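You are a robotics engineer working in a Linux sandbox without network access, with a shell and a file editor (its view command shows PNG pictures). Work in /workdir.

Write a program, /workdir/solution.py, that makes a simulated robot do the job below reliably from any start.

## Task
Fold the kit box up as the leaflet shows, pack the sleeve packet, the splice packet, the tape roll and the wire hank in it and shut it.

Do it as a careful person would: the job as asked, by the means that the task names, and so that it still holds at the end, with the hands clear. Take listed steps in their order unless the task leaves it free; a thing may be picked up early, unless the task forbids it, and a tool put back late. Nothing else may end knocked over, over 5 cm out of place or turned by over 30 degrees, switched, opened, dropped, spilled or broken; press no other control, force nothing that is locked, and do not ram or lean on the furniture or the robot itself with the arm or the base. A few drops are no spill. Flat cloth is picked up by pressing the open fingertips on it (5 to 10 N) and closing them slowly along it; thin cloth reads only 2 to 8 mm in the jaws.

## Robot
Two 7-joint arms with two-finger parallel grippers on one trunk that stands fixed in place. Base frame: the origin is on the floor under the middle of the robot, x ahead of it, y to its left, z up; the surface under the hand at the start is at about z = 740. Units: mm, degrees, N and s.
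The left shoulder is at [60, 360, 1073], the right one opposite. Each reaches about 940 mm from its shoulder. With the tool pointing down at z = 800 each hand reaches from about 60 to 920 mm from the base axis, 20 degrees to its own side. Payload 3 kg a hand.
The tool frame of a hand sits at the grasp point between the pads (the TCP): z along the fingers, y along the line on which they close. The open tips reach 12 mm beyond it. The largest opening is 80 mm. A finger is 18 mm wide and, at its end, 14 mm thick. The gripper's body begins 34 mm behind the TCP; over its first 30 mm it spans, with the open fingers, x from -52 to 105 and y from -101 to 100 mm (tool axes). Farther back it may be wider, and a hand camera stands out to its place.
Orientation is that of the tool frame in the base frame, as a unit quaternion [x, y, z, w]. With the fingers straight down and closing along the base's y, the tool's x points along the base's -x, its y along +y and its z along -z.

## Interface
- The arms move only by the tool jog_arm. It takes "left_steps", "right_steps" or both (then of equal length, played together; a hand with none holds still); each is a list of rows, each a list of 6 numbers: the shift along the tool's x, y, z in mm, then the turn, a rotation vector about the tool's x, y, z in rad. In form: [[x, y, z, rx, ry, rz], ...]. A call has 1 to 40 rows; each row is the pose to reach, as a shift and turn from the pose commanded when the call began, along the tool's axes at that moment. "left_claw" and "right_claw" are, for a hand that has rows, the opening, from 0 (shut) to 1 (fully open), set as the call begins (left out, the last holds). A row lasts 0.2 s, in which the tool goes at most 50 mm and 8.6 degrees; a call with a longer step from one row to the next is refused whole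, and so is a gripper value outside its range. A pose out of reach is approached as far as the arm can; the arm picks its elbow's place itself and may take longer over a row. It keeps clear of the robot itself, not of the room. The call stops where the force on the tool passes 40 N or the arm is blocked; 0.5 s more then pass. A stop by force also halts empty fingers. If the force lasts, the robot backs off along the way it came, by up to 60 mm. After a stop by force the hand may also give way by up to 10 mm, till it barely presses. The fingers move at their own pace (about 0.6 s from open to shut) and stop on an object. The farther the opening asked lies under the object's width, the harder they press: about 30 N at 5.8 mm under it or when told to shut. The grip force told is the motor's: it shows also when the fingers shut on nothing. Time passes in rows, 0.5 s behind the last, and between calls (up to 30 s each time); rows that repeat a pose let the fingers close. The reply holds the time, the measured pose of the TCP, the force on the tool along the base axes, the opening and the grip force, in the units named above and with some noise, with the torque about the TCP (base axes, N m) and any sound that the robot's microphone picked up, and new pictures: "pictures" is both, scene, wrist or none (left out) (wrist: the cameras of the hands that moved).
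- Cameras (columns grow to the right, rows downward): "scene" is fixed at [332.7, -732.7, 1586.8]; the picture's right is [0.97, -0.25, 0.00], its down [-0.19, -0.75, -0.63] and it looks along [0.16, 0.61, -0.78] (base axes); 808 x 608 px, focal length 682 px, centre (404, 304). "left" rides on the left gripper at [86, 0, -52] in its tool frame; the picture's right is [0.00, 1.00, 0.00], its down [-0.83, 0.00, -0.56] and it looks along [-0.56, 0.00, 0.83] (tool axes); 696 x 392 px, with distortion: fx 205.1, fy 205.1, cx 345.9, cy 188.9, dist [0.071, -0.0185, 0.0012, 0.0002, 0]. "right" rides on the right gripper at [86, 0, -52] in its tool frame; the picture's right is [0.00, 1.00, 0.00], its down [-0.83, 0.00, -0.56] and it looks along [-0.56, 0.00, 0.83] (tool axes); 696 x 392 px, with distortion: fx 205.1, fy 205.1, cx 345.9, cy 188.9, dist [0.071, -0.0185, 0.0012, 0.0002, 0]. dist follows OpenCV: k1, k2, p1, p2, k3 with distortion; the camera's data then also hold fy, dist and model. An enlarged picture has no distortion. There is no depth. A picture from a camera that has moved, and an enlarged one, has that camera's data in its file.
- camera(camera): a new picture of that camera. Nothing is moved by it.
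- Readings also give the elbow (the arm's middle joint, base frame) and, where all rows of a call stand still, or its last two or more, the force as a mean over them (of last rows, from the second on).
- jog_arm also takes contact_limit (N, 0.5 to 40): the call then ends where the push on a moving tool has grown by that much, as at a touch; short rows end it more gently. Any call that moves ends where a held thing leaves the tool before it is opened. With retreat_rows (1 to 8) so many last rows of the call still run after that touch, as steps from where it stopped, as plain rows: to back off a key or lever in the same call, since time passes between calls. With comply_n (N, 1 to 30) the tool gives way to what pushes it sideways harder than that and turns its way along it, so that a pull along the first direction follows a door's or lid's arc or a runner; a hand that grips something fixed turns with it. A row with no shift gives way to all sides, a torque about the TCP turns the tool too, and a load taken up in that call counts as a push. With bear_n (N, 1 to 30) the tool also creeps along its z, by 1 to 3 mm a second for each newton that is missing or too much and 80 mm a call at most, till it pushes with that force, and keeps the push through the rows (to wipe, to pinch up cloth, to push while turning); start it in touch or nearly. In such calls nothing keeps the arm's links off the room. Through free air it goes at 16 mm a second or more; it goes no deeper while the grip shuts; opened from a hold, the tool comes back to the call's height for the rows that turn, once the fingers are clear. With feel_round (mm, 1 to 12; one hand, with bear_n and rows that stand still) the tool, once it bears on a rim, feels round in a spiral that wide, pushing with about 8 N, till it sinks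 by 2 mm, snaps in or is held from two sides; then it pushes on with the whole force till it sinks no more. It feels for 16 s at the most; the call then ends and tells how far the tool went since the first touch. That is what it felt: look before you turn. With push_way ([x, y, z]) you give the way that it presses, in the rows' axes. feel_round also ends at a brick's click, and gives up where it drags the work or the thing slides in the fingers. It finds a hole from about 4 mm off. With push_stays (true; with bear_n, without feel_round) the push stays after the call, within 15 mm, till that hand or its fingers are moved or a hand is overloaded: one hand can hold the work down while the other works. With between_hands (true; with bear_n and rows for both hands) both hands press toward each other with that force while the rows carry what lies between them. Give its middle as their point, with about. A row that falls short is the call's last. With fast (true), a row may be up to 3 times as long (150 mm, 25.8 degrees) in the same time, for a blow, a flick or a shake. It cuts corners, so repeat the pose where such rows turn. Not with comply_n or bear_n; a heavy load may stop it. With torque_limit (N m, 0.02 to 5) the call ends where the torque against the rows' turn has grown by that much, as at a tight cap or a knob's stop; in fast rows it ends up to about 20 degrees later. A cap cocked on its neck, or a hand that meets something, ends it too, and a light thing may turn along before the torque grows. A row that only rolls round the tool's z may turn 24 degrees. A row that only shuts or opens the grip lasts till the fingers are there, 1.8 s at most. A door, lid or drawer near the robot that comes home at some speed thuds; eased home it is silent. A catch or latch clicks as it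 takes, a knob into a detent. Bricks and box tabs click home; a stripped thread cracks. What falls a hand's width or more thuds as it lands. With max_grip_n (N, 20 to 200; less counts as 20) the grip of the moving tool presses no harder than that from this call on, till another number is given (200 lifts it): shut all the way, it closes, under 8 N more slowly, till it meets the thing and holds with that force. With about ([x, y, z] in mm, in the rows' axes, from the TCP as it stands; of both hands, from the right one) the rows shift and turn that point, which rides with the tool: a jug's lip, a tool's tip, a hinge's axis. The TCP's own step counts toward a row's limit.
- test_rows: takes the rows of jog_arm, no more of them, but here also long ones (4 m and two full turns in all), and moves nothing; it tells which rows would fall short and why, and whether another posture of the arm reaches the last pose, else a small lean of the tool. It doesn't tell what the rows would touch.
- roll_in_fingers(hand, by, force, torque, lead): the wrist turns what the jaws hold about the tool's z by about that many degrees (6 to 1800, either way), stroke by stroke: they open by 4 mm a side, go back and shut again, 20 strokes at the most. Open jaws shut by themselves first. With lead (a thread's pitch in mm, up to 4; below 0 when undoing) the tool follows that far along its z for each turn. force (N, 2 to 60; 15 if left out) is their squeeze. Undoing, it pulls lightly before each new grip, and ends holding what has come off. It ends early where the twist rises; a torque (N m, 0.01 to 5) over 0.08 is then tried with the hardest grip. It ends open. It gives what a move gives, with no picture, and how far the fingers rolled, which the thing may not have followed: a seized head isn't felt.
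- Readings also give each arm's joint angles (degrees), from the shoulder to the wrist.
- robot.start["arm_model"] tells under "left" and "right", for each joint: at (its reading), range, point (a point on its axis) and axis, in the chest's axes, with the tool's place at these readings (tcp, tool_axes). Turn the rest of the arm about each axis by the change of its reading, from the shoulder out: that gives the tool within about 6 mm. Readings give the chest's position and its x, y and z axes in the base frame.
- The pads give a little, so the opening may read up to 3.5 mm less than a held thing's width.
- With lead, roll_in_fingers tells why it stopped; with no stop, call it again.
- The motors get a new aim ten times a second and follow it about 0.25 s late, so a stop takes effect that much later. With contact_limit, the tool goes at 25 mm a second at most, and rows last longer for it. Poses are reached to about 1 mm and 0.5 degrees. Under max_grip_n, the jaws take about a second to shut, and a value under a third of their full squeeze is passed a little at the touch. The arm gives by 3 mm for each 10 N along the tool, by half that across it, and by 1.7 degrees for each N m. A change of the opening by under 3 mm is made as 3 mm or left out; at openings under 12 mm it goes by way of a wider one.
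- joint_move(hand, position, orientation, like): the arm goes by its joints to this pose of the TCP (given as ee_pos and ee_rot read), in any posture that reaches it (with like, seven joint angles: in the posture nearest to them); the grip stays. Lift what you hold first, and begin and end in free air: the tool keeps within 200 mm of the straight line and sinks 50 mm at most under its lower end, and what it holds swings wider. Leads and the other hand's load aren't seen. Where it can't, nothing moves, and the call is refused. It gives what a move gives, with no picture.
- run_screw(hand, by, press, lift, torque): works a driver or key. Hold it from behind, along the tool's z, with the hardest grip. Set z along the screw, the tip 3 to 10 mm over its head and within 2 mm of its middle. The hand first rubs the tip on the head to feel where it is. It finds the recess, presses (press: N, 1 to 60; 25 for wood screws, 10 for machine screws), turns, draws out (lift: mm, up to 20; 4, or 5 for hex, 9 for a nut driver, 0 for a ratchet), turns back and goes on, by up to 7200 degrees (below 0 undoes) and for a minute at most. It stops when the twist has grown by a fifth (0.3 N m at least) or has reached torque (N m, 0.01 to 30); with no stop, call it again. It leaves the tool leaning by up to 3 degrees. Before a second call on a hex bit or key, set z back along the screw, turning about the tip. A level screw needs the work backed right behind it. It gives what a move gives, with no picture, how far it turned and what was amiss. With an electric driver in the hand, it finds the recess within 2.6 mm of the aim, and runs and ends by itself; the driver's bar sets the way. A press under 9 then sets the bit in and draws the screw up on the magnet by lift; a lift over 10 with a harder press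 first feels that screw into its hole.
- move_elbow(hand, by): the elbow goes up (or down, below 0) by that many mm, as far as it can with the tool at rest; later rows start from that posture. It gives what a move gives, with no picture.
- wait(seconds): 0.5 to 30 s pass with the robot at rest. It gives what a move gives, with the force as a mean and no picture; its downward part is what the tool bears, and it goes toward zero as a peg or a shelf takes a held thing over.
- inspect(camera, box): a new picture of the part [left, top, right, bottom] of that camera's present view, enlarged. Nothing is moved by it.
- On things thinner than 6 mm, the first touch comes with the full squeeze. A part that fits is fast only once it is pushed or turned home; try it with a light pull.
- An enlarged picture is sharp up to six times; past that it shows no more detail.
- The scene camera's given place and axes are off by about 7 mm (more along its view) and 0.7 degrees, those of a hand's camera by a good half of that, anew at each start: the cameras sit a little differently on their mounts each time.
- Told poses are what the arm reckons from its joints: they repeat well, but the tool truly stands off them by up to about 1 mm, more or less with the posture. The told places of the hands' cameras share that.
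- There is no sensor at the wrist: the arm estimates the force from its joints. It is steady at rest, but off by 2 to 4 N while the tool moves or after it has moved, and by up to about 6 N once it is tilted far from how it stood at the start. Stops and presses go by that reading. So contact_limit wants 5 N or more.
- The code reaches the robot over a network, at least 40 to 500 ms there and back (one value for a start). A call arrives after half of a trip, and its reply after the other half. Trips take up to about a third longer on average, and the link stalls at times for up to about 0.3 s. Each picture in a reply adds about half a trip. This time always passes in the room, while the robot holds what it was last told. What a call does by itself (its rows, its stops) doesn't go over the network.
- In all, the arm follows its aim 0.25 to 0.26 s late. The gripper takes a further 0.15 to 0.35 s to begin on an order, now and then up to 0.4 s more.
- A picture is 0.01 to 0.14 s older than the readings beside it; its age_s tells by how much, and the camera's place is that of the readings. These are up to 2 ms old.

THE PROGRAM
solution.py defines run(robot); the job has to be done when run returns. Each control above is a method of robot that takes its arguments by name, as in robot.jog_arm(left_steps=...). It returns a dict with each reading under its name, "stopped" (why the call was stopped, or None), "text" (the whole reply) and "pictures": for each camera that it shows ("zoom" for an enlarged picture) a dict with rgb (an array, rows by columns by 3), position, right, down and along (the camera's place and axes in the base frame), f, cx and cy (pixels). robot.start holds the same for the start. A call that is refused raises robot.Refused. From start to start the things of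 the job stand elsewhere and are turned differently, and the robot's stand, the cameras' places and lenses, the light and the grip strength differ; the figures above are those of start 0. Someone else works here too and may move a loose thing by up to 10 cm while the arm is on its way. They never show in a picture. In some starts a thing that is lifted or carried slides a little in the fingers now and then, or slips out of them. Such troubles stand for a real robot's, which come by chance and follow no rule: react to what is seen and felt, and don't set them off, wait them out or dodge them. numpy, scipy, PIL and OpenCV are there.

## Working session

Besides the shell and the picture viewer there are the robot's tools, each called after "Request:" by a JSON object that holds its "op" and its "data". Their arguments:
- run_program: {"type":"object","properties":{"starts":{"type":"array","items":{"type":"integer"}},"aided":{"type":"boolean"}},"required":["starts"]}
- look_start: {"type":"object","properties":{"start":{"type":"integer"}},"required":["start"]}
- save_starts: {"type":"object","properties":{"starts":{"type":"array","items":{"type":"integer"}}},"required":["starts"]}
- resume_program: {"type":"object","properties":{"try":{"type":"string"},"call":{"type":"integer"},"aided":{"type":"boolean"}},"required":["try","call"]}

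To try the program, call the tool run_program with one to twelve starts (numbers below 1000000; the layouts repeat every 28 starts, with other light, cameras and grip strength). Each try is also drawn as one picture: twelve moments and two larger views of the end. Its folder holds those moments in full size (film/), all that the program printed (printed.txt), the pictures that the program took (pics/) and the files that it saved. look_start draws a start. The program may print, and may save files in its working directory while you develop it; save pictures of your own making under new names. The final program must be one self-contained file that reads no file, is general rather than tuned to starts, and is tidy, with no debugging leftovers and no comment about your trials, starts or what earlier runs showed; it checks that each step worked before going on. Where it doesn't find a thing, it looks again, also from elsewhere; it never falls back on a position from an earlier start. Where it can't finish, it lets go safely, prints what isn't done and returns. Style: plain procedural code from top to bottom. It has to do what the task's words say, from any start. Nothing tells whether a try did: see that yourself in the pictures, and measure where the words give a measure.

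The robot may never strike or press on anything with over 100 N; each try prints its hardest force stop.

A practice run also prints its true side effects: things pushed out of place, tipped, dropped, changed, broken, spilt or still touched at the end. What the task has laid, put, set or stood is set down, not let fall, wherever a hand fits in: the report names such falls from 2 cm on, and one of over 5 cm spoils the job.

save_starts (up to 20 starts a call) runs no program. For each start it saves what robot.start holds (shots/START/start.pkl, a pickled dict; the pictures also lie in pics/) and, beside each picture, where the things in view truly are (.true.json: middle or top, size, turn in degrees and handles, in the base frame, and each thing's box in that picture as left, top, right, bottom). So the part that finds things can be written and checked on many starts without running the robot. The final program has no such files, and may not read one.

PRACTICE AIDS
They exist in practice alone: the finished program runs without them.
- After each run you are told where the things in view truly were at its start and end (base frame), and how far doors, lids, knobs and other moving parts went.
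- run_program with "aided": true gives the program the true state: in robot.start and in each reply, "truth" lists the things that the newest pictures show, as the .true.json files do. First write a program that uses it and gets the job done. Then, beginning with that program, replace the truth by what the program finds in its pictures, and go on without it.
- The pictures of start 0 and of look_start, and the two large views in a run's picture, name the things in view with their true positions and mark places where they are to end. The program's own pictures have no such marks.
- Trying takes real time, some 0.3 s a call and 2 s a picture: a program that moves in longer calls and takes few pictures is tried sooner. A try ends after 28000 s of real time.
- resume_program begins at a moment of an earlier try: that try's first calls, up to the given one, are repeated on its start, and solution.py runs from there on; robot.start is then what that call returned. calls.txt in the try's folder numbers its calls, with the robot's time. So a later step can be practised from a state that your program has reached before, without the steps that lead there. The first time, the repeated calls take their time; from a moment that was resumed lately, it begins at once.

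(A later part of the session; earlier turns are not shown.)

Request:
{"op": "run_program", "data": {"starts": [208,209,211,212,213,215,216,217,218,220], "aided": true}}

```text
start 208: the program ran to its end; ended at 1259 s after 605 calls; force stops 0; side effects: none; picture: runs/083_start208/film.png
truly, at the start (base frame, mm): kit box middle [505.0, 121.0, 741.0], turned 161.0 degrees; sleeve packet middle [488.0, -335.0, 750.0], turned 68.0 degrees; kit box inside top [504.0, 119.0, 743.0], turned 161.0 degrees; splice packet middle [338.0, -391.0, 750.0], turned -161.0 degrees; tape roll middle [679.0, 385.0, 749.0], turned 2.0 degrees; wire hank middle [364.0, 383.0, 750.0], turned 33.0 degrees; kit box left lid wing middle [527.0, -146.0, 741.0], turned to 0.0 degrees (shut 90.0, open 0.0); kit box left back ear middle [577.0, -34.0, 741.0], turned to 0.0 degrees (shut 90.0, open 0.0); kit box inner wall middle [565.0, 293.0, 741.0], turned to -0.0 degrees (shut 90.0, open 0.0); kit box wall top middle [555.0, 266.0, 741.0], turned to -0.0 degrees (shut 90.0, open 0.0); leaflet middle [772.0, 105.0, 873.0], turned -97.0 degrees; kit box front wall middle [545.0, 237.0, 741.0], turned to -0.0 degrees (shut 90.0, open 0.0); kit box right front ear middle [434.0, 275.0, 741.0], turned to -0.0 degrees (shut 90.0, open 0.0); kit box left side middle [617.0, 82.0, 741.0], turned to 0.0 degrees (shut 90.0, open 0.0); kit box lid middle [426.0, -107.0, 741.0], turned to 0.0 degrees (shut 90.0, open 0.0); kit box left front ear middle [657.0, 198.0, 741.0], turned to -0.0 degrees (shut 90.0, open 0.0)
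truly, at the end (base frame, mm): kit box wall top middle [484.0, 176.0, 794.0], turned to 91.2 degrees (shut 90.0, open 0.0); kit box front wall middle [484.0, 180.0, 768.0], turned to 89.5 degrees (shut 90.0, open 0.0); kit box inner wall middle [484.0, 172.0, 768.0], turned to 88.0 degrees (shut 90.0, open 0.0); kit box lid flap middle [484.0, 168.0, 767.0], turned to 85.8 degrees (shut 90.0, open 0.0); kit box back wall middle [483.0, -15.0, 768.0], turned to 87.7 degrees (shut 90.0, open 0.0); kit box lid middle [483.0, 76.0, 792.0], turned to 93.9 degrees (shut 90.0, open 0.0); kit box left lid wing middle [571.0, 78.0, 771.0], turned to 88.5 degrees (shut 90.0, open 0.0); kit box right lid wing middle [396.0, 79.0, 771.0], turned to 89.2 degrees (shut 90.0, open 0.0); kit box left side middle [575.0, 82.0, 768.0], turned to 89.5 degrees (shut 90.0, open 0.0); kit box right side middle [391.0, 83.0, 768.0], turned to 89.5 degrees (shut 90.0, open 0.0); leaflet middle [772.0, 105.0, 873.0], turned -97.0 degrees
truly, parts that move: kit box left lid wing turns from 90 (shut) to 0 (open) degrees: 0 at the start, 0 to 152.4 on the way, 88.5 at the end; kit box left back ear turns from 90 (shut) to 0 (open) degrees: 0 at the start, -5.2 to 147.5 on the way, 89.5 at the end; kit box inner wall turns from 90 (shut) to 0 (open) degrees: -0 at the start, -1.5 to 108.9 on the way, 88 at the end; kit box wall top turns from 90 (shut) to 0 (open) degrees: -0 at the start, -0.1 to 97.7 on the way, 91.2 at the end; kit box front wall turns from 90 (shut) to 0 (open) degrees: -0 at the start, -0.7 to 91.9 on the way, 89.5 at the end; kit box right front ear turns from 90 (shut) to 0 (open) degrees: -0 at the start, -13.4 to 150.8 on the way, 89.6 at the end; kit box left side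 turns from 90 (shut) to 0 (open) degrees: 0 at the start, 0 to 138 on the way, 89.5 at the end; kit box lid turns from 90 (shut) to 0 (open) degrees: 0 at the start, -4.6 to 93.9 on the way, 93.9 at the end
The kit box is folded, packed and shut.

start 209: the program ran to its end; ended at 1607 s after 779 calls; force stops 17, the hardest at 59 N; side effects: none; picture: runs/083_start209/film.png
truly, at the start (base frame, mm): kit box middle [399.0, 79.0, 741.0], turned -27.0 degrees; sleeve packet middle [368.0, -346.0, 750.0], turned -99.0 degrees; kit box inside top [400.0, 80.0, 743.0], turned -27.0 degrees; splice packet middle [507.0, -308.0, 750.0], turned -86.0 degrees; tape roll middle [333.0, 365.0, 749.0], turned -73.0 degrees; wire hank middle [392.0, 541.0, 750.0], turned -33.0 degrees; kit box right front ear middle [447.0, -84.0, 741.0], turned to -0.0 degrees (shut 90.0, open 0.0); kit box lid flap middle [561.0, 394.0, 741.0], turned to 0.0 degrees (shut 90.0, open 0.0); kit box lid middle [509.0, 293.0, 741.0], turned to 0.0 degrees (shut 90.0, open 0.0); kit box right side middle [504.0, 25.0, 741.0], turned to 0.0 degrees (shut 90.0, open 0.0); kit box left lid wing middle [415.0, 346.0, 741.0], turned to 0.0 degrees (shut 90.0, open 0.0); kit box right lid wing middle [607.0, 247.0, 741.0], turned to 0.0 degrees (shut 90.0, open 0.0); leaflet middle [769.0, 56.0, 873.0], turned -77.0 degrees; kit box back wall middle [455.0, 188.0, 741.0], turned to -0.0 degrees (shut 90.0, open 0.0); kit box front wall middle [342.0, -31.0, 741.0], turned to -0.0 degrees (shut 90.0, open 0.0); kit box wall top middle [329.0, -57.0, 741.0], turned to -0.0 degrees (shut 90.0, open 0.0)
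truly, at the end (base frame, mm): kit box wall top middle [386.0, -148.0, 794.0], turned to 91.1 degrees (shut 90.0, open 0.0); kit box lid flap middle [388.0, -141.0, 793.0], turned to 94.2 degrees (shut 90.0, open 0.0); kit box front wall middle [384.0, -151.0, 768.0], turned to 89.5 degrees (shut 90.0, open 0.0); kit box inner wall middle [387.0, -144.0, 768.0], turned to 88.1 degrees (shut 90.0, open 0.0); kit box back wall middle [452.0, 31.0, 768.0], turned to 89.7 degrees (shut 90.0, open 0.0); kit box lid middle [420.0, -55.0, 805.0], turned to 83.8 degrees (shut 90.0, open 0.0); kit box right lid wing middle [500.0, -91.0, 785.0], turned to 88.7 degrees (shut 90.0, open 0.0); kit box left lid wing middle [336.0, -30.0, 785.0], turned to 87.9 degrees (shut 90.0, open 0.0); kit box right side middle [504.0, -92.0, 768.0], turned to 89.2 degrees (shut 90.0, open 0.0); kit box left side middle [332.0, -28.0, 768.0], turned to 89.3 degrees (shut 90.0, open 0.0); leaflet middle [777.0, 48.0, 873.0], turned -78.0 degrees
truly, parts that move: kit box right front ear turns from 90 (shut) to 0 (open) degrees: -0 at the start, -4 to 148.6 on the way, 89.6 at the end; kit box lid flap turns from 90 (shut) to 0 (open) degrees: 0 at the start, -14.5 to 100.3 on the way, 94.2 at the end; kit box lid turns from 90 (shut) to 0 (open) degrees: 0 at the start, -2.6 to 85.3 on the way, 83.8 at the end; kit box right side turns from 90 (shut) to 0 (open) degrees: 0 at the start, -0.1 to 137.3 on the way, 89.2 at the end; kit box left lid wing turns from 90 (shut) to 0 (open) degrees: 0 at the start, 0 to 153 on the way, 87.9 at the end; kit box right lid wing turns from 90 (shut) to 0 (open) degrees: 0 at the start, -0.1 to 152.5 on the way, 88.7 at the end; kit box back wall turns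 from 90 (shut) to 0 (open) degrees: -0 at the start, -1.1 to 90.5 on the way, 89.7 at the end; kit box front wall turns from 90 (shut) to 0 (open) degrees: -0 at the start, -4.6 to 92.4 on the way, 89.5 at the end
Stopped, as the lid does not stay shut. Not done: shutting the lid.

start 211: the program ran to its end; ended at 1423 s after 591 calls; force stops 0; side effects: none; picture: runs/083_start211/film.png
truly, at the start (base frame, mm): kit box middle [416.0, -109.0, 741.0], turned 1.0 degrees; sleeve packet middle [408.0, -413.0, 750.0], turned -135.0 degrees; kit box inside top [416.0, -107.0, 743.0], turned 1.0 degrees; splice packet middle [611.0, -459.0, 750.0], turned 140.0 degrees; tape roll middle [780.0, 204.0, 749.0], turned 41.0 degrees; wire hank middle [420.0, 378.0, 750.0], turned 35.0 degrees; kit box right front ear middle [536.0, -230.0, 741.0], turned to -0.0 degrees (shut 90.0, open 0.0); kit box inner wall middle [418.0, -292.0, 741.0], turned to 0.0 degrees (shut 90.0, open 0.0); kit box wall top middle [418.0, -262.0, 741.0], turned to -0.0 degrees (shut 90.0, open 0.0); kit box front wall middle [418.0, -232.0, 741.0], turned to -0.0 degrees (shut 90.0, open 0.0); kit box right side middle [535.0, -108.0, 741.0], turned to 0.0 degrees (shut 90.0, open 0.0); kit box left front ear middle [300.0, -233.0, 741.0], turned to -0.0 degrees (shut 90.0, open 0.0); kit box right lid wing middle [522.0, 137.0, 741.0], turned to 0.0 degrees (shut 90.0, open 0.0); leaflet middle [776.0, -154.0, 873.0], turned -86.0 degrees; kit box left side middle [298.0, -110.0, 741.0], turned to -0.0 degrees (shut 90.0, open 0.0); kit box right back ear middle [533.0, 15.0, 741.0], turned to 0.0 degrees (shut 90.0, open 0.0)
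truly, at the end (base frame, mm): kit box middle [482.0, -74.0, 741.0], turned 0.0 degrees; kit box wall top middle [483.0, -167.0, 794.0], turned to 91.1 degrees (shut 90.0, open 0.0); kit box front wall middle [483.0, -171.0, 768.0], turned to 89.5 degrees (shut 90.0, open 0.0); kit box lid flap middle [483.0, -159.0, 770.0], turned to 86.8 degrees (shut 90.0, open 0.0); kit box inner wall middle [483.0, -164.0, 768.0], turned to 88.1 degrees (shut 90.0, open 0.0); kit box back wall middle [482.0, 24.0, 768.0], turned to 87.6 degrees (shut 90.0, open 0.0); kit box lid middle [482.0, -67.0, 793.0], turned to 93.0 degrees (shut 90.0, open 0.0); kit box right lid wing middle [570.0, -70.0, 773.0], turned to 89.3 degrees (shut 90.0, open 0.0); kit box left lid wing middle [395.0, -70.0, 773.0], turned to 89.3 degrees (shut 90.0, open 0.0); kit box right side middle [574.0, -74.0, 768.0], turned to 89.4 degrees (shut 90.0, open 0.0); kit box left side middle [391.0, -74.0, 768.0], turned to 89.4 degrees (shut 90.0, open 0.0); leaflet middle [776.0, -154.0, 873.0], turned -86.0 degrees
truly, parts that move: kit box right front ear turns from 90 (shut) to 0 (open) degrees: -0 at the start, -5.2 to 148.4 on the way, 89.6 at the end; kit box inner wall turns from 90 (shut) to 0 (open) degrees: 0 at the start, 0 to 108.6 on the way, 88.1 at the end; kit box wall top turns from 90 (shut) to 0 (open) degrees: -0 at the start, -0.1 to 97.6 on the way, 91.1 at the end; kit box front wall turns from 90 (shut) to 0 (open) degrees: -0 at the start, -0 to 92.2 on the way, 89.5 at the end; kit box right side turns from 90 (shut) to 0 (open) degrees: 0 at the start, -0.1 to 138.1 on the way, 89.4 at the end; kit box left front ear turns from 90 (shut) to 0 (open) degrees: -0 at the start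, -11.8 to 151.4 on the way, 89.6 at the end; kit box right lid wing turns from 90 (shut) to 0 (open) degrees: 0 at the start, -0.1 to 153.1 on the way, 89.3 at the end; kit box left side turns from 90 (shut) to 0 (open) degrees: -0 at the start, -0 to 141.7 on the way, 89.4 at the end
The kit box is folded, packed and shut.

start 212: the program ran to its end; ended at 5245 s after 3098 calls; force stops 0; side effects: none; picture: runs/083_start212/film.png
truly, at the start (base frame, mm): kit box middle [515.0, 94.0, 741.0], turned 12.0 degrees; sleeve packet middle [411.0, -319.0, 750.0], turned 10.0 degrees; kit box inside top [515.0, 96.0, 743.0], turned 12.0 degrees; splice packet middle [628.0, -355.0, 750.0], turned 29.0 degrees; tape roll middle [636.0, 483.0, 749.0], turned 86.0 degrees; wire hank middle [401.0, 576.0, 750.0], turned 78.0 degrees; kit box inner wall middle [554.0, -84.0, 741.0], turned to -0.0 degrees (shut 90.0, open 0.0); kit box wall top middle [548.0, -55.0, 741.0], turned to -0.0 degrees (shut 90.0, open 0.0); kit box front wall middle [541.0, -26.0, 741.0], turned to -0.0 degrees (shut 90.0, open 0.0); kit box left front ear middle [426.0, -51.0, 741.0], turned to -0.0 degrees (shut 90.0, open 0.0); kit box right front ear middle [657.0, 0.0, 741.0], turned to -0.0 degrees (shut 90.0, open 0.0); leaflet middle [797.0, -26.0, 873.0], turned -99.0 degrees; kit box back wall middle [489.0, 215.0, 741.0], turned to -0.0 degrees (shut 90.0, open 0.0); kit box lid middle [463.0, 330.0, 741.0], turned to 0.0 degrees (shut 90.0, open 0.0); kit box right back ear middle [604.0, 239.0, 741.0], turned to 0.0 degrees (shut 90.0, open 0.0); kit box right lid wing middle [568.0, 357.0, 741.0], turned to 0.0 degrees (shut 90.0, open 0.0)
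truly, at the end (base frame, mm): kit box middle [486.0, -83.0, 741.0], turned 0.0 degrees; sleeve packet middle [494.0, -118.0, 753.0], turned 0.0 degrees; kit box inside top [486.0, -81.0, 743.0], turned 0.0 degrees; splice packet middle [440.0, -67.0, 753.0], turned -1.0 degrees; tape roll middle [533.0, -67.0, 752.0], turned 86.0 degrees; wire hank middle [594.0, 247.0, 760.0], turned -176.0 degrees; kit box lid flap middle [489.0, 254.0, 804.0], turned to 57.6 degrees (shut 90.0, open 0.0); kit box wall top middle [485.0, -176.0, 795.0], turned to 90.3 degrees (shut 90.0, open 0.0); kit box left lid wing middle [401.0, 157.0, 789.0], turned to 89.6 degrees (shut 90.0, open 0.0); kit box front wall middle [485.0, -179.0, 768.0], turned to 89.5 degrees (shut 90.0, open 0.0); kit box inner wall middle [485.0, -172.0, 768.0], turned to 88.9 degrees (shut 90.0, open 0.0); kit box lid middle [488.0, 156.0, 768.0], turned to -0.5 degrees (shut 90.0, open 0.0); kit box right lid wing middle [575.0, 155.0, 789.0], turned to 89.3 degrees (shut 90.0, open 0.0); kit box left side middle [394.0, -82.0, 768.0], turned to 89.3 degrees (shut 90.0, open 0.0)
truly, parts that move: kit box inner wall turns from 90 (shut) to 0 (open) degrees: -0 at the start, -0.9 to 104.8 on the way, 88.9 at the end; kit box wall top turns from 90 (shut) to 0 (open) degrees: -0 at the start, -1.3 to 97.2 on the way, 90.3 at the end; kit box front wall turns from 90 (shut) to 0 (open) degrees: -0 at the start, -2.2 to 92.5 on the way, 89.5 at the end; kit box left front ear turns from 90 (shut) to 0 (open) degrees: -0 at the start, -6.8 to 152 on the way, 89.6 at the end; kit box right front ear turns from 90 (shut) to 0 (open) degrees: -0 at the start, -6.8 to 148.2 on the way, 89.6 at the end; kit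 box back wall turns from 90 (shut) to 0 (open) degrees: -0 at the start, -1.3 to 11.2 on the way, 10.7 at the end; kit box lid turns from 90 (shut) to 0 (open) degrees: 0 at the start, -2.1 to 10.7 on the way, -0.5 at the end; kit box right back ear turns from 90 (shut) to 0 (open) degrees: 0 at the start, -6.8 to 147.4 on the way, 86.3 at the end
Stopped, as the wire hank could not be packed. Not done: packing the things, shutting the lid.

start 213: the program ran to its end; ended at 1188 s after 576 calls; force stops 0; side effects: none; picture: runs/083_start213/film.png
truly, at the start (base frame, mm): kit box middle [565.0, -164.0, 741.0], turned 16.0 degrees; sleeve packet middle [497.0, -548.0, 750.0], turned -155.0 degrees; kit box inside top [565.0, -162.0, 743.0], turned 16.0 degrees; splice packet middle [612.0, -428.0, 750.0], turned 3.0 degrees; tape roll middle [785.0, 288.0, 749.0], turned 108.0 degrees; wire hank middle [454.0, 358.0, 750.0], turned 114.0 degrees; kit box right lid wing middle [600.0, 102.0, 741.0], turned to 0.0 degrees (shut 90.0, open 0.0); kit box lid middle [497.0, 68.0, 741.0], turned to 0.0 degrees (shut 90.0, open 0.0); kit box lid flap middle [465.0, 176.0, 741.0], turned to 0.0 degrees (shut 90.0, open 0.0); kit box left front ear middle [487.0, -315.0, 741.0], turned to -0.0 degrees (shut 90.0, open 0.0); kit box left side middle [452.0, -197.0, 741.0], turned to -0.0 degrees (shut 90.0, open 0.0); kit box right back ear middle [644.0, -13.0, 741.0], turned to 0.0 degrees (shut 90.0, open 0.0); kit box back wall middle [530.0, -45.0, 741.0], turned to 0.0 degrees (shut 90.0, open 0.0); kit box left lid wing middle [393.0, 41.0, 741.0], turned to 0.0 degrees (shut 90.0, open 0.0); kit box front wall middle [600.0,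 -282.0, 741.0], turned to -0.0 degrees (shut 90.0, open 0.0); kit box wall top middle [609.0, -311.0, 741.0], turned to -0.0 degrees (shut 90.0, open 0.0)
truly, at the end (base frame, mm): kit box wall top middle [511.0, -164.0, 794.0], turned to 91.0 degrees (shut 90.0, open 0.0); kit box front wall middle [511.0, -167.0, 768.0], turned to 89.5 degrees (shut 90.0, open 0.0); kit box inner wall middle [511.0, -160.0, 768.0], turned to 88.2 degrees (shut 90.0, open 0.0); kit box back wall middle [512.0, 28.0, 768.0], turned to 87.7 degrees (shut 90.0, open 0.0); kit box lid middle [511.0, -63.0, 791.0], turned to 94.3 degrees (shut 90.0, open 0.0); kit box left lid wing middle [424.0, -66.0, 770.0], turned to 89.2 degrees (shut 90.0, open 0.0); kit box left side middle [420.0, -70.0, 768.0], turned to 89.6 degrees (shut 90.0, open 0.0); kit box right lid wing middle [598.0, -66.0, 770.0], turned to 89.5 degrees (shut 90.0, open 0.0); kit box right side middle [603.0, -70.0, 768.0], turned to 89.6 degrees (shut 90.0, open 0.0); leaflet middle [844.0, -124.0, 873.0], turned -80.0 degrees
truly, parts that move: kit box right lid wing turns from 90 (shut) to 0 (open) degrees: 0 at the start, 0 to 154 on the way, 89.5 at the end; kit box lid turns from 90 (shut) to 0 (open) degrees: 0 at the start, -2 to 94.3 on the way, 94.3 at the end; kit box lid flap turns from 90 (shut) to 0 (open) degrees: 0 at the start, -14.8 to 100 on the way, 85.4 at the end; kit box left front ear turns from 90 (shut) to 0 (open) degrees: -0 at the start, -9.5 to 152.1 on the way, 89.6 at the end; kit box left side turns from 90 (shut) to 0 (open) degrees: -0 at the start, -0 to 140.6 on the way, 89.6 at the end; kit box right back ear turns from 90 (shut) to 0 (open) degrees: 0 at the start, -6.1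 to 147.4 on the way, 89.5 at the end; kit box back wall turns from 90 (shut) to 0 (open) degrees: 0 at the start, -1.3 to 90.3 on the way, 87.7 at the end; kit box left lid wing turns from 90 (shut) to 0 (open) degrees: 0 at the start, 0 to 153.6 on the way, 89.2 at the end
The kit box is folded, packed and shut.

start 215: the program ran to its end; ended at 1129 s after 565 calls; force stops 0; side effects: none; picture: runs/083_start215/film.png
truly, at the start (base frame, mm): kit box middle [591.0, -21.0, 741.0], turned 29.0 degrees; sleeve packet middle [484.0, -477.0, 750.0], turned 109.0 degrees; kit box inside top [590.0, -19.0, 743.0], turned 29.0 degrees; splice packet middle [523.0, -346.0, 750.0], turned -76.0 degrees; tape roll middle [721.0, 309.0, 749.0], turned 80.0 degrees; wire hank middle [704.0, 444.0, 750.0], turned -86.0 degrees; kit box back wall middle [530.0, 86.0, 741.0], turned to -0.0 degrees (shut 90.0, open 0.0); kit box right back ear middle [633.0, 144.0, 741.0], turned to 0.0 degrees (shut 90.0, open 0.0); kit box lid middle [472.0, 189.0, 741.0], turned to 0.0 degrees (shut 90.0, open 0.0); kit box right lid wing middle [564.0, 245.0, 741.0], turned to 0.0 degrees (shut 90.0, open 0.0); kit box left lid wing middle [376.0, 139.0, 741.0], turned to 0.0 degrees (shut 90.0, open 0.0); kit box left back ear middle [428.0, 28.0, 741.0], turned to 0.0 degrees (shut 90.0, open 0.0); kit box right side middle [694.0, 37.0, 741.0], turned to 0.0 degrees (shut 90.0, open 0.0); kit box lid flap middle [416.0, 288.0, 741.0], turned to 0.0 degrees (shut 90.0, open 0.0); kit box left front ear middle [549.0, -186.0, 741.0], turned to -0.0 degrees (shut 90.0, open 0.0); kit box inner wall middle [681.0, -180.0, 741.0], turned to 0.0 degrees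 (shut 90.0, open 0.0)
truly, at the end (base frame, mm): kit box wall top middle [555.0, -168.0, 795.0], turned to 90.2 degrees (shut 90.0, open 0.0); kit box front wall middle [555.0, -172.0, 768.0], turned to 89.5 degrees (shut 90.0, open 0.0); kit box inner wall middle [555.0, -165.0, 768.0], turned to 89.1 degrees (shut 90.0, open 0.0); kit box back wall middle [553.0, 23.0, 768.0], turned to 87.7 degrees (shut 90.0, open 0.0); kit box lid middle [554.0, -68.0, 791.0], turned to 94.3 degrees (shut 90.0, open 0.0); kit box right lid wing middle [642.0, -70.0, 770.0], turned to 88.5 degrees (shut 90.0, open 0.0); kit box right side middle [646.0, -74.0, 768.0], turned to 89.6 degrees (shut 90.0, open 0.0); kit box left lid wing middle [466.0, -71.0, 770.0], turned to 88.5 degrees (shut 90.0, open 0.0); kit box left side middle [462.0, -76.0, 768.0], turned to 89.6 degrees (shut 90.0, open 0.0); leaflet middle [947.0, -35.0, 873.0], turned -81.0 degrees
truly, parts that move: kit box back wall turns from 90 (shut) to 0 (open) degrees: -0 at the start, -0.8 to 90.3 on the way, 87.7 at the end; kit box right back ear turns from 90 (shut) to 0 (open) degrees: 0 at the start, -5 to 147.2 on the way, 89.5 at the end; kit box lid turns from 90 (shut) to 0 (open) degrees: 0 at the start, -1.6 to 94.3 on the way, 94.3 at the end; kit box right lid wing turns from 90 (shut) to 0 (open) degrees: 0 at the start, 0 to 152.7 on the way, 88.5 at the end; kit box left lid wing turns from 90 (shut) to 0 (open) degrees: 0 at the start, 0 to 152.8 on the way, 88.5 at the end; kit box left back ear turns from 90 (shut) to 0 (open) degrees: 0 at the start, -8.9 to 152.2 on the way, 89.5 at the end; kit box right side turns from 90 (shut) to 0 (open) degrees: 0 at the start, 0 to 137.9 on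 the way, 89.6 at the end; kit box lid flap turns from 90 (shut) to 0 (open) degrees: 0 at the start, -11.7 to 100.6 on the way, 85.4 at the end
The kit box is folded, packed and shut.

start 216: the program ran to its end; ended at 1210 s after 570 calls; force stops 0; side effects: none; picture: runs/083_start216/film.png
truly, at the start (base frame, mm): kit box middle [681.0, -63.0, 741.0], turned 12.0 degrees; sleeve packet middle [570.0, -462.0, 750.0], turned 78.0 degrees; kit box inside top [680.0, -62.0, 743.0], turned 12.0 degrees; splice packet middle [763.0, -357.0, 750.0], turned -166.0 degrees; tape roll middle [864.0, 341.0, 749.0], turned -163.0 degrees; wire hank middle [621.0, 384.0, 750.0], turned 170.0 degrees; kit box left lid wing middle [525.0, 154.0, 741.0], turned to 0.0 degrees (shut 90.0, open 0.0); kit box lid middle [632.0, 173.0, 741.0], turned to 0.0 degrees (shut 90.0, open 0.0); kit box left back ear middle [540.0, 33.0, 741.0], turned to 0.0 degrees (shut 90.0, open 0.0); kit box lid flap middle [609.0, 284.0, 741.0], turned to 0.0 degrees (shut 90.0, open 0.0); kit box back wall middle [656.0, 57.0, 741.0], turned to -0.0 degrees (shut 90.0, open 0.0); kit box left front ear middle [590.0, -207.0, 741.0], turned to -0.0 degrees (shut 90.0, open 0.0); kit box right lid wing middle [737.0, 198.0, 741.0], turned to 0.0 degrees (shut 90.0, open 0.0); kit box left side middle [565.0, -87.0, 741.0], turned to 0.0 degrees (shut 90.0, open 0.0); kit box wall top middle [712.0, -213.0, 741.0], turned to -0.0 degrees (shut 90.0, open 0.0); kit box inner wall middle [718.0, -242.0, 741.0], turned to -0.0 degrees (shut 90.0, open 0.0)
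truly, at the end (base frame, mm): kit box wall top middle [566.0, -170.0, 795.0], turned to 90.4 degrees (shut 90.0, open 0.0); kit box front wall middle [566.0, -174.0, 768.0], turned to 89.5 degrees (shut 90.0, open 0.0); kit box inner wall middle [566.0, -167.0, 768.0], turned to 88.8 degrees (shut 90.0, open 0.0); kit box lid flap middle [566.0, -162.0, 768.0], turned to 86.1 degrees (shut 90.0, open 0.0); kit box back wall middle [564.0, 21.0, 768.0], turned to 87.7 degrees (shut 90.0, open 0.0); kit box lid middle [565.0, -70.0, 792.0], turned to 93.7 degrees (shut 90.0, open 0.0); kit box left lid wing middle [477.0, -73.0, 771.0], turned to 88.4 degrees (shut 90.0, open 0.0); kit box right lid wing middle [652.0, -72.0, 771.0], turned to 89.1 degrees (shut 90.0, open 0.0); kit box left side middle [473.0, -78.0, 768.0], turned to 89.5 degrees (shut 90.0, open 0.0); kit box right side middle [657.0, -76.0, 768.0], turned to 89.5 degrees (shut 90.0, open 0.0); leaflet middle [969.0, -59.0, 873.0], turned -88.0 degrees
truly, parts that move: kit box left lid wing turns from 90 (shut) to 0 (open) degrees: 0 at the start, 0 to 151.9 on the way, 88.4 at the end; kit box lid turns from 90 (shut) to 0 (open) degrees: 0 at the start, -1.9 to 93.7 on the way, 93.7 at the end; kit box left back ear turns from 90 (shut) to 0 (open) degrees: 0 at the start, -10.4 to 150.4 on the way, 89.5 at the end; kit box lid flap turns from 90 (shut) to 0 (open) degrees: 0 at the start, -13.9 to 100 on the way, 86.1 at the end; kit box back wall turns from 90 (shut) to 0 (open) degrees: -0 at the start, -1.8 to 90 on the way, 87.7 at the end; kit box left front ear turns from 90 (shut) to 0 (open) degrees: -0 at the start, -10.1 to 152.6 on the way, 89.6 at the end; kit box right lid wing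 turns from 90 (shut) to 0 (open) degrees: 0 at the start, 0 to 153.5 on the way, 89.1 at the end; kit box left side turns from 90 (shut) to 0 (open) degrees: 0 at the start, 0 to 140.9 on the way, 89.5 at the end
The kit box is folded, packed and shut.

start 217: the program ran to its end; ended at 1244 s after 577 calls; force stops 0; side effects: none; picture: runs/083_start217/film.png
truly, at the start (base frame, mm): kit box middle [594.0, -164.0, 741.0], turned -14.0 degrees; sleeve packet middle [740.0, -504.0, 750.0], turned -6.0 degrees; kit box inside top [595.0, -162.0, 743.0], turned -14.0 degrees; splice packet middle [514.0, -504.0, 750.0], turned 18.0 degrees; tape roll middle [737.0, 323.0, 749.0], turned -174.0 degrees; wire hank middle [596.0, 351.0, 750.0], turned 155.0 degrees; kit box wall top middle [558.0, -313.0, 741.0], turned to -0.0 degrees (shut 90.0, open 0.0); kit box front wall middle [565.0, -284.0, 741.0], turned to -0.0 degrees (shut 90.0, open 0.0); kit box inner wall middle [551.0, -341.0, 741.0], turned to -0.0 degrees (shut 90.0, open 0.0); kit box lid flap middle [679.0, 180.0, 741.0], turned to 0.0 degrees (shut 90.0, open 0.0); kit box left front ear middle [451.0, -255.0, 741.0], turned to -0.0 degrees (shut 90.0, open 0.0); kit box left lid wing middle [548.0, 99.0, 741.0], turned to 0.0 degrees (shut 90.0, open 0.0); kit box right front ear middle [680.0, -311.0, 741.0], turned to -0.0 degrees (shut 90.0, open 0.0); kit box lid middle [652.0, 70.0, 741.0], turned to 0.0 degrees (shut 90.0, open 0.0); kit box left side middle [480.0, -136.0, 741.0], turned to 0.0 degrees (shut 90.0, open 0.0); kit box right side middle [709.0, -192.0, 741.0], turned to 0.0 degrees (shut 90.0, open 0.0)
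truly, at the end (base frame, mm): kit box wall top middle [555.0, -170.0, 795.0], turned to 90.2 degrees (shut 90.0, open 0.0); kit box front wall middle [555.0, -174.0, 768.0], turned to 89.5 degrees (shut 90.0, open 0.0); kit box inner wall middle [555.0, -166.0, 768.0], turned to 89.1 degrees (shut 90.0, open 0.0); kit box lid flap middle [555.0, -162.0, 769.0], turned to 86.4 degrees (shut 90.0, open 0.0); kit box back wall middle [554.0, 21.0, 768.0], turned to 87.7 degrees (shut 90.0, open 0.0); kit box lid middle [555.0, -70.0, 793.0], turned to 93.4 degrees (shut 90.0, open 0.0); kit box right lid wing middle [642.0, -72.0, 772.0], turned to 88.6 degrees (shut 90.0, open 0.0); kit box left lid wing middle [467.0, -73.0, 772.0], turned to 88.3 degrees (shut 90.0, open 0.0); kit box right side middle [646.0, -76.0, 768.0], turned to 89.5 degrees (shut 90.0, open 0.0); kit box left side middle [463.0, -77.0, 768.0], turned to 89.5 degrees (shut 90.0, open 0.0); leaflet middle [934.0, -62.0, 873.0], turned -79.0 degrees
truly, parts that move: kit box wall top turns from 90 (shut) to 0 (open) degrees: -0 at the start, -0.1 to 96.6 on the way, 90.2 at the end; kit box front wall turns from 90 (shut) to 0 (open) degrees: -0 at the start, -1.5 to 92.7 on the way, 89.5 at the end; kit box inner wall turns from 90 (shut) to 0 (open) degrees: -0 at the start, -0 to 109 on the way, 89.1 at the end; kit box lid flap turns from 90 (shut) to 0 (open) degrees: 0 at the start, -18.2 to 100.6 on the way, 86.4 at the end; kit box left front ear turns from 90 (shut) to 0 (open) degrees: -0 at the start, -8.4 to 151.8 on the way, 89.6 at the end; kit box left lid wing turns from 90 (shut) to 0 (open) degrees: 0 at the start, 0 to 151.5 on the way, 88.3 at the end; kit box right front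 ear turns from 90 (shut) to 0 (open) degrees: -0 at the start, -3.1 to 148.7 on the way, 89.6 at the end; kit box lid turns from 90 (shut) to 0 (open) degrees: 0 at the start, -2.6 to 93.4 on the way, 93.4 at the end
The kit box is folded, packed and shut.

start 218: the program ran to its end; ended at 1262 s after 612 calls; force stops 0; side effects: none; picture: runs/083_start218/film.png
truly, at the start (base frame, mm): kit box middle [568.0, -83.0, 741.0], turned -4.0 degrees; sleeve packet middle [850.0, -406.0, 750.0], turned 152.0 degrees; kit box inside top [568.0, -81.0, 743.0], turned -4.0 degrees; splice packet middle [564.0, -400.0, 750.0], turned 131.0 degrees; tape roll middle [736.0, 341.0, 749.0], turned 98.0 degrees; wire hank middle [493.0, 312.0, 750.0], turned 74.0 degrees; kit box left lid wing middle [476.0, 168.0, 741.0], turned to 0.0 degrees (shut 90.0, open 0.0); kit box lid middle [583.0, 158.0, 741.0], turned to 0.0 degrees (shut 90.0, open 0.0); kit box lid flap middle [590.0, 271.0, 741.0], turned to 0.0 degrees (shut 90.0, open 0.0); kit box inner wall middle [557.0, -265.0, 741.0], turned to 0.0 degrees (shut 90.0, open 0.0); kit box left back ear middle [458.0, 47.0, 741.0], turned to 0.0 degrees (shut 90.0, open 0.0); kit box back wall middle [576.0, 40.0, 741.0], turned to -0.0 degrees (shut 90.0, open 0.0); kit box wall top middle [559.0, -236.0, 741.0], turned to -0.0 degrees (shut 90.0, open 0.0); kit box right lid wing middle [691.0, 155.0, 741.0], turned to 0.0 degrees (shut 90.0, open 0.0); kit box front wall middle [561.0, -206.0, 741.0], turned to -0.0 degrees (shut 90.0, open 0.0); kit box right front ear middle [678.0, -213.0, 741.0], turned to -0.0 degrees (shut 90.0, open 0.0)
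truly, at the end (base frame, mm): kit box wall top middle [564.0, -171.0, 794.0], turned to 90.8 degrees (shut 90.0, open 0.0); kit box lid flap middle [564.0, -162.0, 772.0], turned to 87.3 degrees (shut 90.0, open 0.0); kit box front wall middle [564.0, -174.0, 768.0], turned to 89.5 degrees (shut 90.0, open 0.0); kit box inner wall middle [564.0, -167.0, 768.0], turned to 88.5 degrees (shut 90.0, open 0.0); kit box back wall middle [560.0, 20.0, 768.0], turned to 87.6 degrees (shut 90.0, open 0.0); kit box lid middle [562.0, -70.0, 794.0], turned to 92.4 degrees (shut 90.0, open 0.0); kit box right lid wing middle [650.0, -72.0, 774.0], turned to 88.1 degrees (shut 90.0, open 0.0); kit box left lid wing middle [474.0, -76.0, 774.0], turned to 88.0 degrees (shut 90.0, open 0.0); kit box right side middle [654.0, -75.0, 768.0], turned to 89.3 degrees (shut 90.0, open 0.0); kit box left side middle [471.0, -79.0, 768.0], turned to 89.4 degrees (shut 90.0, open 0.0); leaflet middle [967.0, 20.0, 873.0], turned -81.0 degrees
truly, parts that move: kit box left lid wing turns from 90 (shut) to 0 (open) degrees: 0 at the start, 0 to 150.8 on the way, 88 at the end; kit box lid turns from 90 (shut) to 0 (open) degrees: 0 at the start, -3.1 to 92.4 on the way, 92.4 at the end; kit box lid flap turns from 90 (shut) to 0 (open) degrees: 0 at the start, -14.5 to 99.7 on the way, 87.3 at the end; kit box inner wall turns from 90 (shut) to 0 (open) degrees: 0 at the start, 0 to 109.2 on the way, 88.5 at the end; kit box left back ear turns from 90 (shut) to 0 (open) degrees: 0 at the start, -11.6 to 151.9 on the way, 89.4 at the end; kit box back wall turns from 90 (shut) to 0 (open) degrees: -0 at the start, -1 to 89 on the way, 87.6 at the end; kit box wall top turns from 90 (shut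) to 0 (open) degrees: -0 at the start, -0.1 to 97.9 on the way, 90.8 at the end; kit box right lid wing turns from 90 (shut) to 0 (open) degrees: 0 at the start, -0.1 to 151 on the way, 88.1 at the end
The kit box is folded, packed and shut.

start 220: the program ran to its end; ended at 1183 s after 573 calls; force stops 0; side effects: none; picture: runs/083_start220/film.png
truly, at the start (base frame, mm): kit box middle [562.0, -59.0, 741.0], turned -13.0 degrees; sleeve packet middle [889.0, -223.0, 750.0], turned 77.0 degrees; kit box inside top [562.0, -57.0, 743.0], turned -13.0 degrees; splice packet middle [533.0, -454.0, 750.0], turned -76.0 degrees; tape roll middle [781.0, 370.0, 749.0], turned -45.0 degrees; wire hank middle [547.0, 371.0, 750.0], turned -137.0 degrees; kit box left lid wing middle [513.0, 204.0, 741.0], turned to 0.0 degrees (shut 90.0, open 0.0); kit box front wall middle [533.0, -179.0, 741.0], turned to -0.0 degrees (shut 90.0, open 0.0); kit box wall top middle [526.0, -208.0, 741.0], turned to -0.0 degrees (shut 90.0, open 0.0); kit box inner wall middle [520.0, -237.0, 741.0], turned to -0.0 degrees (shut 90.0, open 0.0); kit box right front ear middle [648.0, -205.0, 741.0], turned to -0.0 degrees (shut 90.0, open 0.0); kit box left back ear middle [475.0, 87.0, 741.0], turned to 0.0 degrees (shut 90.0, open 0.0); kit box lid middle [617.0, 176.0, 741.0], turned to 0.0 degrees (shut 90.0, open 0.0); kit box left front ear middle [419.0, -151.0, 741.0], turned to -0.0 degrees (shut 90.0, open 0.0); kit box right side middle [677.0, -86.0, 741.0], turned to 0.0 degrees (shut 90.0, open 0.0); kit box lid flap middle [644.0, 286.0, 741.0], turned to 0.0 degrees (shut 90.0, open 0.0)
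truly, at the end (base frame, mm): kit box middle [557.0, -73.0, 741.0], turned 0.0 degrees; kit box wall top middle [557.0, -167.0, 794.0], turned to 90.6 degrees (shut 90.0, open 0.0); kit box front wall middle [557.0, -170.0, 768.0], turned to 89.5 degrees (shut 90.0, open 0.0); kit box inner wall middle [557.0, -163.0, 768.0], turned to 88.7 degrees (shut 90.0, open 0.0); kit box lid flap middle [557.0, -158.0, 769.0], turned to 86.3 degrees (shut 90.0, open 0.0); kit box back wall middle [557.0, 24.0, 768.0], turned to 87.7 degrees (shut 90.0, open 0.0); kit box lid middle [557.0, -66.0, 793.0], turned to 93.5 degrees (shut 90.0, open 0.0); kit box left lid wing middle [470.0, -69.0, 772.0], turned to 88.9 degrees (shut 90.0, open 0.0); kit box left side middle [465.0, -74.0, 768.0], turned to 89.5 degrees (shut 90.0, open 0.0); kit box right lid wing middle [644.0, -69.0, 772.0], turned to 88.8 degrees (shut 90.0, open 0.0); kit box right side middle [649.0, -73.0, 768.0], turned to 89.5 degrees (shut 90.0, open 0.0); leaflet middle [938.0, 59.0, 873.0], turned -91.0 degrees
truly, parts that move: kit box left lid wing turns from 90 (shut) to 0 (open) degrees: 0 at the start, 0 to 153.1 on the way, 88.9 at the end; kit box front wall turns from 90 (shut) to 0 (open) degrees: -0 at the start, -3 to 92.4 on the way, 89.5 at the end; kit box wall top turns from 90 (shut) to 0 (open) degrees: -0 at the start, -0.1 to 96.2 on the way, 90.6 at the end; kit box inner wall turns from 90 (shut) to 0 (open) degrees: -0 at the start, -0 to 109.5 on the way, 88.7 at the end; kit box right front ear turns from 90 (shut) to 0 (open) degrees: -0 at the start, -3.1 to 148.1 on the way, 89.6 at the end; kit box left back ear turns from 90 (shut) to 0 (open) degrees: 0 at the start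, -12.3 to 152.2 on the way, 89.5 at the end; kit box lid turns from 90 (shut) to 0 (open) degrees: 0 at the start, -1.6 to 93.5 on the way, 93.5 at the end; kit box left front ear turns from 90 (shut) to 0 (open) degrees: -0 at the start, -12 to 150.9 on the way, 89.6 at the end
The kit box is folded, packed and shut.
```

```bash
cd /workdir; awk '$1>=500' runs/083_start209/log.txt | grep -v find_thing | cut -c1-210 | head -50; echo; grep -n "carry_blank\|survey\|calibrate" runs/083_start209/log.txt | cut -c1-150
```

```text
503 1067 pick wire hank  d[1 -1 0]
505 1076   STOP row 13 (left hand): changed by as much as was asked
508 1085 pack_thing wire hank  d[1 -1 0]
511 1089 look  n268 1.3% d[1 -2 0]
511 1089 pack  d[1 -2 0]
531 1147 prop_lid  B=23 d[2 -1 0]
534 1150 look  n214 0.7% d[1 -2 0]
551 1210 crease_lid  B=50 L=46 d[1 -2 0]
554 1214 look  n100 0.7% d[1 -5 0]
574 1269 tuck  Rb=89 B=87 L=85 Fl=92 d[1 2 0]
577 1273 look  n386 0.6% d[1 -2 0]
580 1277 look   back w:87 lid:85 flap:89 n361 0.5% d[1 -2 0]
582 1282   STOP row 6 (right hand): passed its limit at 58 N (the r
582 1282   FAIL press_lid RuntimeError('a move was stopped: stopped in row 6 (right hand): the force on the tool passed its limit at 58 N (the readings are from after L=84 Fl=95 d[3 1 0] |f [1.3 -60.7 75.4] F[-
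585 1289 let_go  B=90 d[-3 -1 -2]
588 1291 look  n377 0.8% d[0 -3 0]
591 1294 look   back w:90 lid:84 flap:30 n364 0.6% d[0 -2 1]
594 1301   STOP row 2 (right hand): passed its limit at 40 N (the r
594 1301   FAIL press_lid RuntimeError('a move was stopped: stopped in row 2 (right hand): the force on the tool passed its limit at 40 N (the readings are from after d[0 -2 -0] |f [2.7 -60.9 75.0] F[-3 -2 9] w
597 1309 let_go  d[-8 -3 -1]
600 1311 look  n376 0.8% d[-0 -3 0]
603 1315 look   back w:90 lid:84 flap:29 n381 0.8% d[0 -2 0]
605 1321   STOP row 6 (right hand): passed its limit at 43 N (the r
605 1321   FAIL press_lid RuntimeError('a move was stopped: stopped in row 6 (right hand): the force on the tool passed its limit at 43 N (the readings are from after d[1 -2 0] |f [1.9 -60.7 74.9] F[0 1 4] w50.
608 1328 let_go  d[-5 -3 -2]
611 1330 look  n376 0.7% d[0 -3 0]
614 1334 look   back w:90 lid:84 flap:41 n374 0.6% d[1 -1 0]
616 1338   STOP row 6 (right hand): passed its limit at 43 N (the r
616 1338   FAIL press_lid RuntimeError('a move was stopped: stopped in row 6 (right hand): the force on the tool passed its limit at 43 N (the readings are from after d[2 -1 0] |f [2.4 -61.0 74.8] F[-1 0 4] w48
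619 1345 let_go  L=85 Fl=91 d[-5 -2 -1]
622 1347 look  n383 0.7% d[0 -2 0]
625 1351 look   back w:87 lid:85 flap:89 n358 0.7% B=87 d[1 -1 0]
627 1356   STOP row 6 (right hand): passed its limit at 47 N (the r
627 1356   FAIL press_lid RuntimeError('a move was stopped: stopped in row 6 (right hand): the force on the tool passed its limit at 47 N (the readings are from after L=84 Fl=95 d[2 -0 0] |f [1.3 -62.3 75.4] F[
630 1363 let_go  d[-2 -0 -1]
633 1366 look  n389 0.6% d[0 -2 0]
636 1369 look   back w:90 lid:84 flap:90 n383 0.5% B=90 d[0 -1 1]
639 1375   STOP row 2 (right hand): passed its limit at 43 N (the r
639 1375   FAIL press_lid RuntimeError('a move was stopped: stopped in row 2 (right hand): the force on the tool passed its limit at 43 N (the readings are from after Lw=88 d[1 -2 1] |f [1.9 -60.9 74.9] F[-1 -2
642 1383 let_go  Fl=93 d[-3 -2 -0]
645 1385 look  n379 0.5% d[0 -2 0]
648 1389 look   back w:89 lid:84 flap:40 n367 0.5% B=89 d[1 -2 0]
650 1394   STOP row 6 (right hand): passed its limit at 44 N (the r
650 1394   FAIL press_lid RuntimeError('a move was stopped: stopped in row 6 (right hand): the force on the tool passed its limit at 44 N (the readings are from after Fl=95 d[4 -1 0] |f [1.6 -61.3 74.7] F[-3 0 
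653 1400 let_go  d[-4 -1 -1]
656 1403 look  n376 0.7% d[-0 -2 0]
659 1406 look   back w:89 lid:84 flap:90 n374 0.7% d[0 -2 0]
659 1406   FAIL shut_lid RuntimeError('the lid does not stay shut') d[0 -2 0] |f [1.3 -129.1 149.6] F[-2 0 -2] w79.9 |b [0.9 190.6 149.5] F[-3 -1 -1] w79.9
662 1413 let_go  d[0 -2 0]
667 1426   STOP row 6 (right hand): passed its limit at 40 N (the r

5:  6    6 survey [396 87 -27] edge 250.0 ends [-525 725] leaf [675 25 13] d[3 -8 0]
39: 61  127 carry_blank [464 -80 0]  d[8 -1 0]
44: 73  141 calibrate [472.0, -80.3, 0.3] [-6.4, 1.7, -2.7, -0.2, -0.2, -0.2, -0.1] [-2.7, 2.9, 4.6, -0.1, -0.1, -0.2, -0.2] n829 d[-0 -1 -0]
```

```bash
cd /workdir && awk '$1>=470 && $1<=640' runs/083_start212/log.txt | cut -c1-200 | head -50
```

```text
472  966 pack_thing sleeve packet  d[1 -0 0]
475  969 look  n266 1.5% d[1 -0 1]
475  969 find_thing  wire hank MISS d[1 -0 1]
479  981 choose_grasp wire hank left [398 571 257] [180, 0, 0, 0, 0, 0] d[1 -0 1]
482  986 find_thing  wire hank [401 574 258] err[0 2 0] d[1 -0 1]
487  995 pick wire hank  d[1 -0 1]
488  997   STOP row 7 (left hand): the held thing left the tool; th
489 1001   FAIL pack_thing wire hank RuntimeError('the wire hank has slipped out of the jaws') d[1 -0 1] |f [-66.0 -322.2 248.8] F[0 -3 0] w79.6 |b [9.9 67.0 74.9] F[-2 0 0] w0.4
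492 1008 let_go  d[1 -0 1]
499 1018 look  n267 1.4% d[1 0 1]
499 1018 find_thing  wire hank MISS d[1 0 1]
509 1036 find_thing  wire hank [422 500 68] err[3 1 2] d[1 0 1]
509 1036 choose_grasp wire hank left [422 500 68] [0, 0, 0, 0, 0, 0] d[1 0 1]
512 1044 find_thing  wire hank MISS d[1 0 1]
514 1046 find_thing  wire hank [431 501 67] err[-6 0 3] d[1 0 1]
519 1058 choose_grasp wire hank left [431 501 67] [0, 0, 0, 0, 0, 0] d[1 0 1]
521 1059 find_thing  wire hank MISS d[1 0 1]
523 1061 find_thing  wire hank [435 498 64] err[-5 0 4] d[1 0 1]
528 1073 choose_grasp wire hank left [435 498 64] [0, 0, 0, 0, 0, 0] d[1 0 1]
530 1074 find_thing  wire hank [436 500 241] err[-2 -4 3] d[1 0 1]
535 1086 choose_grasp wire hank left [436 500 61] [0, 0, 0, 0, 0, 0] d[1 0 1]
537 1087 find_thing  wire hank MISS d[1 0 1]
539 1089 find_thing  wire hank [441 495 58] err[-6 1 4] d[1 0 1]
544 1100 choose_grasp wire hank left [441 495 58] [0, 0, 0, 0, 0, 0] d[1 0 1]
546 1101 find_thing  wire hank MISS d[1 0 1]
548 1103 find_thing  wire hank [445 493 55] err[-5 0 3] d[1 0 1]
553 1114 choose_grasp wire hank left [445 493 55] [0, 0, 0, 0, 0, 0] d[1 0 1]
555 1117 find_thing  wire hank [446 494 53] err[-3 -3 2] d[1 0 1]
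560 1127 choose_grasp wire hank left [446 494 53] [0, 0, 0, 0, 0, 0] d[1 0 1]
562 1128 find_thing  wire hank MISS d[1 0 1]
564 1130 find_thing  wire hank [450 489 49] err[-6 2 4] d[1 0 1]
569 1141 choose_grasp wire hank left [450 489 49] [0, 0, 0, 0, 0, 0] d[1 0 1]
571 1142 find_thing  wire hank MISS d[1 0 1]
573 1144 find_thing  wire hank [454 486 44] err[-6 1 5] d[1 0 1]
578 1155 choose_grasp wire hank left [454 486 44] [0, 0, 0, 0, 0, 0] d[1 0 1]
580 1156 find_thing  wire hank MISS d[1 0 1]
582 1158 find_thing  wire hank [457 482 40] err[-6 2 4] d[1 0 1]
587 1169 choose_grasp wire hank left [457 482 40] [0, 0, 0, 0, 0, 0] d[1 0 1]
589 1171 find_thing  wire hank [509 720 77] err[-55 -240 -37] d[1 0 1]
590 1172 choose_grasp wire hank left [509 720 77] [0, 0, 0, 0, 0, 0] d[1 0 1]
593 1176 find_thing  wire hank MISS d[1 0 1]
595 1178 find_thing  wire hank MISS d[1 0 1]
597 1180 find_thing  wire hank MISS d[1 0 1]
599 1182 find_thing  wire hank MISS d[1 0 1]
599 1182   FAIL pick wire hank RuntimeError('the wire hank was not found or not gripped') d[1 0 1] |f [72.2 -382.4 320.2] F[2 -3 -2] w79.6 |b [93.0 856.9 110.7] F[0 -3 -1] w79.4
602 1188 let_go  d[1 0 1]
609 1201 look  n267 1.1% d[1 -0 1]
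609 1201 find_thing  wire hank MISS d[1 -0 1]
619 1218 find_thing  wire hank MISS d[1 -0 1]
625 1225 find_thing  wire hank MISS d[1 -0 1]
```

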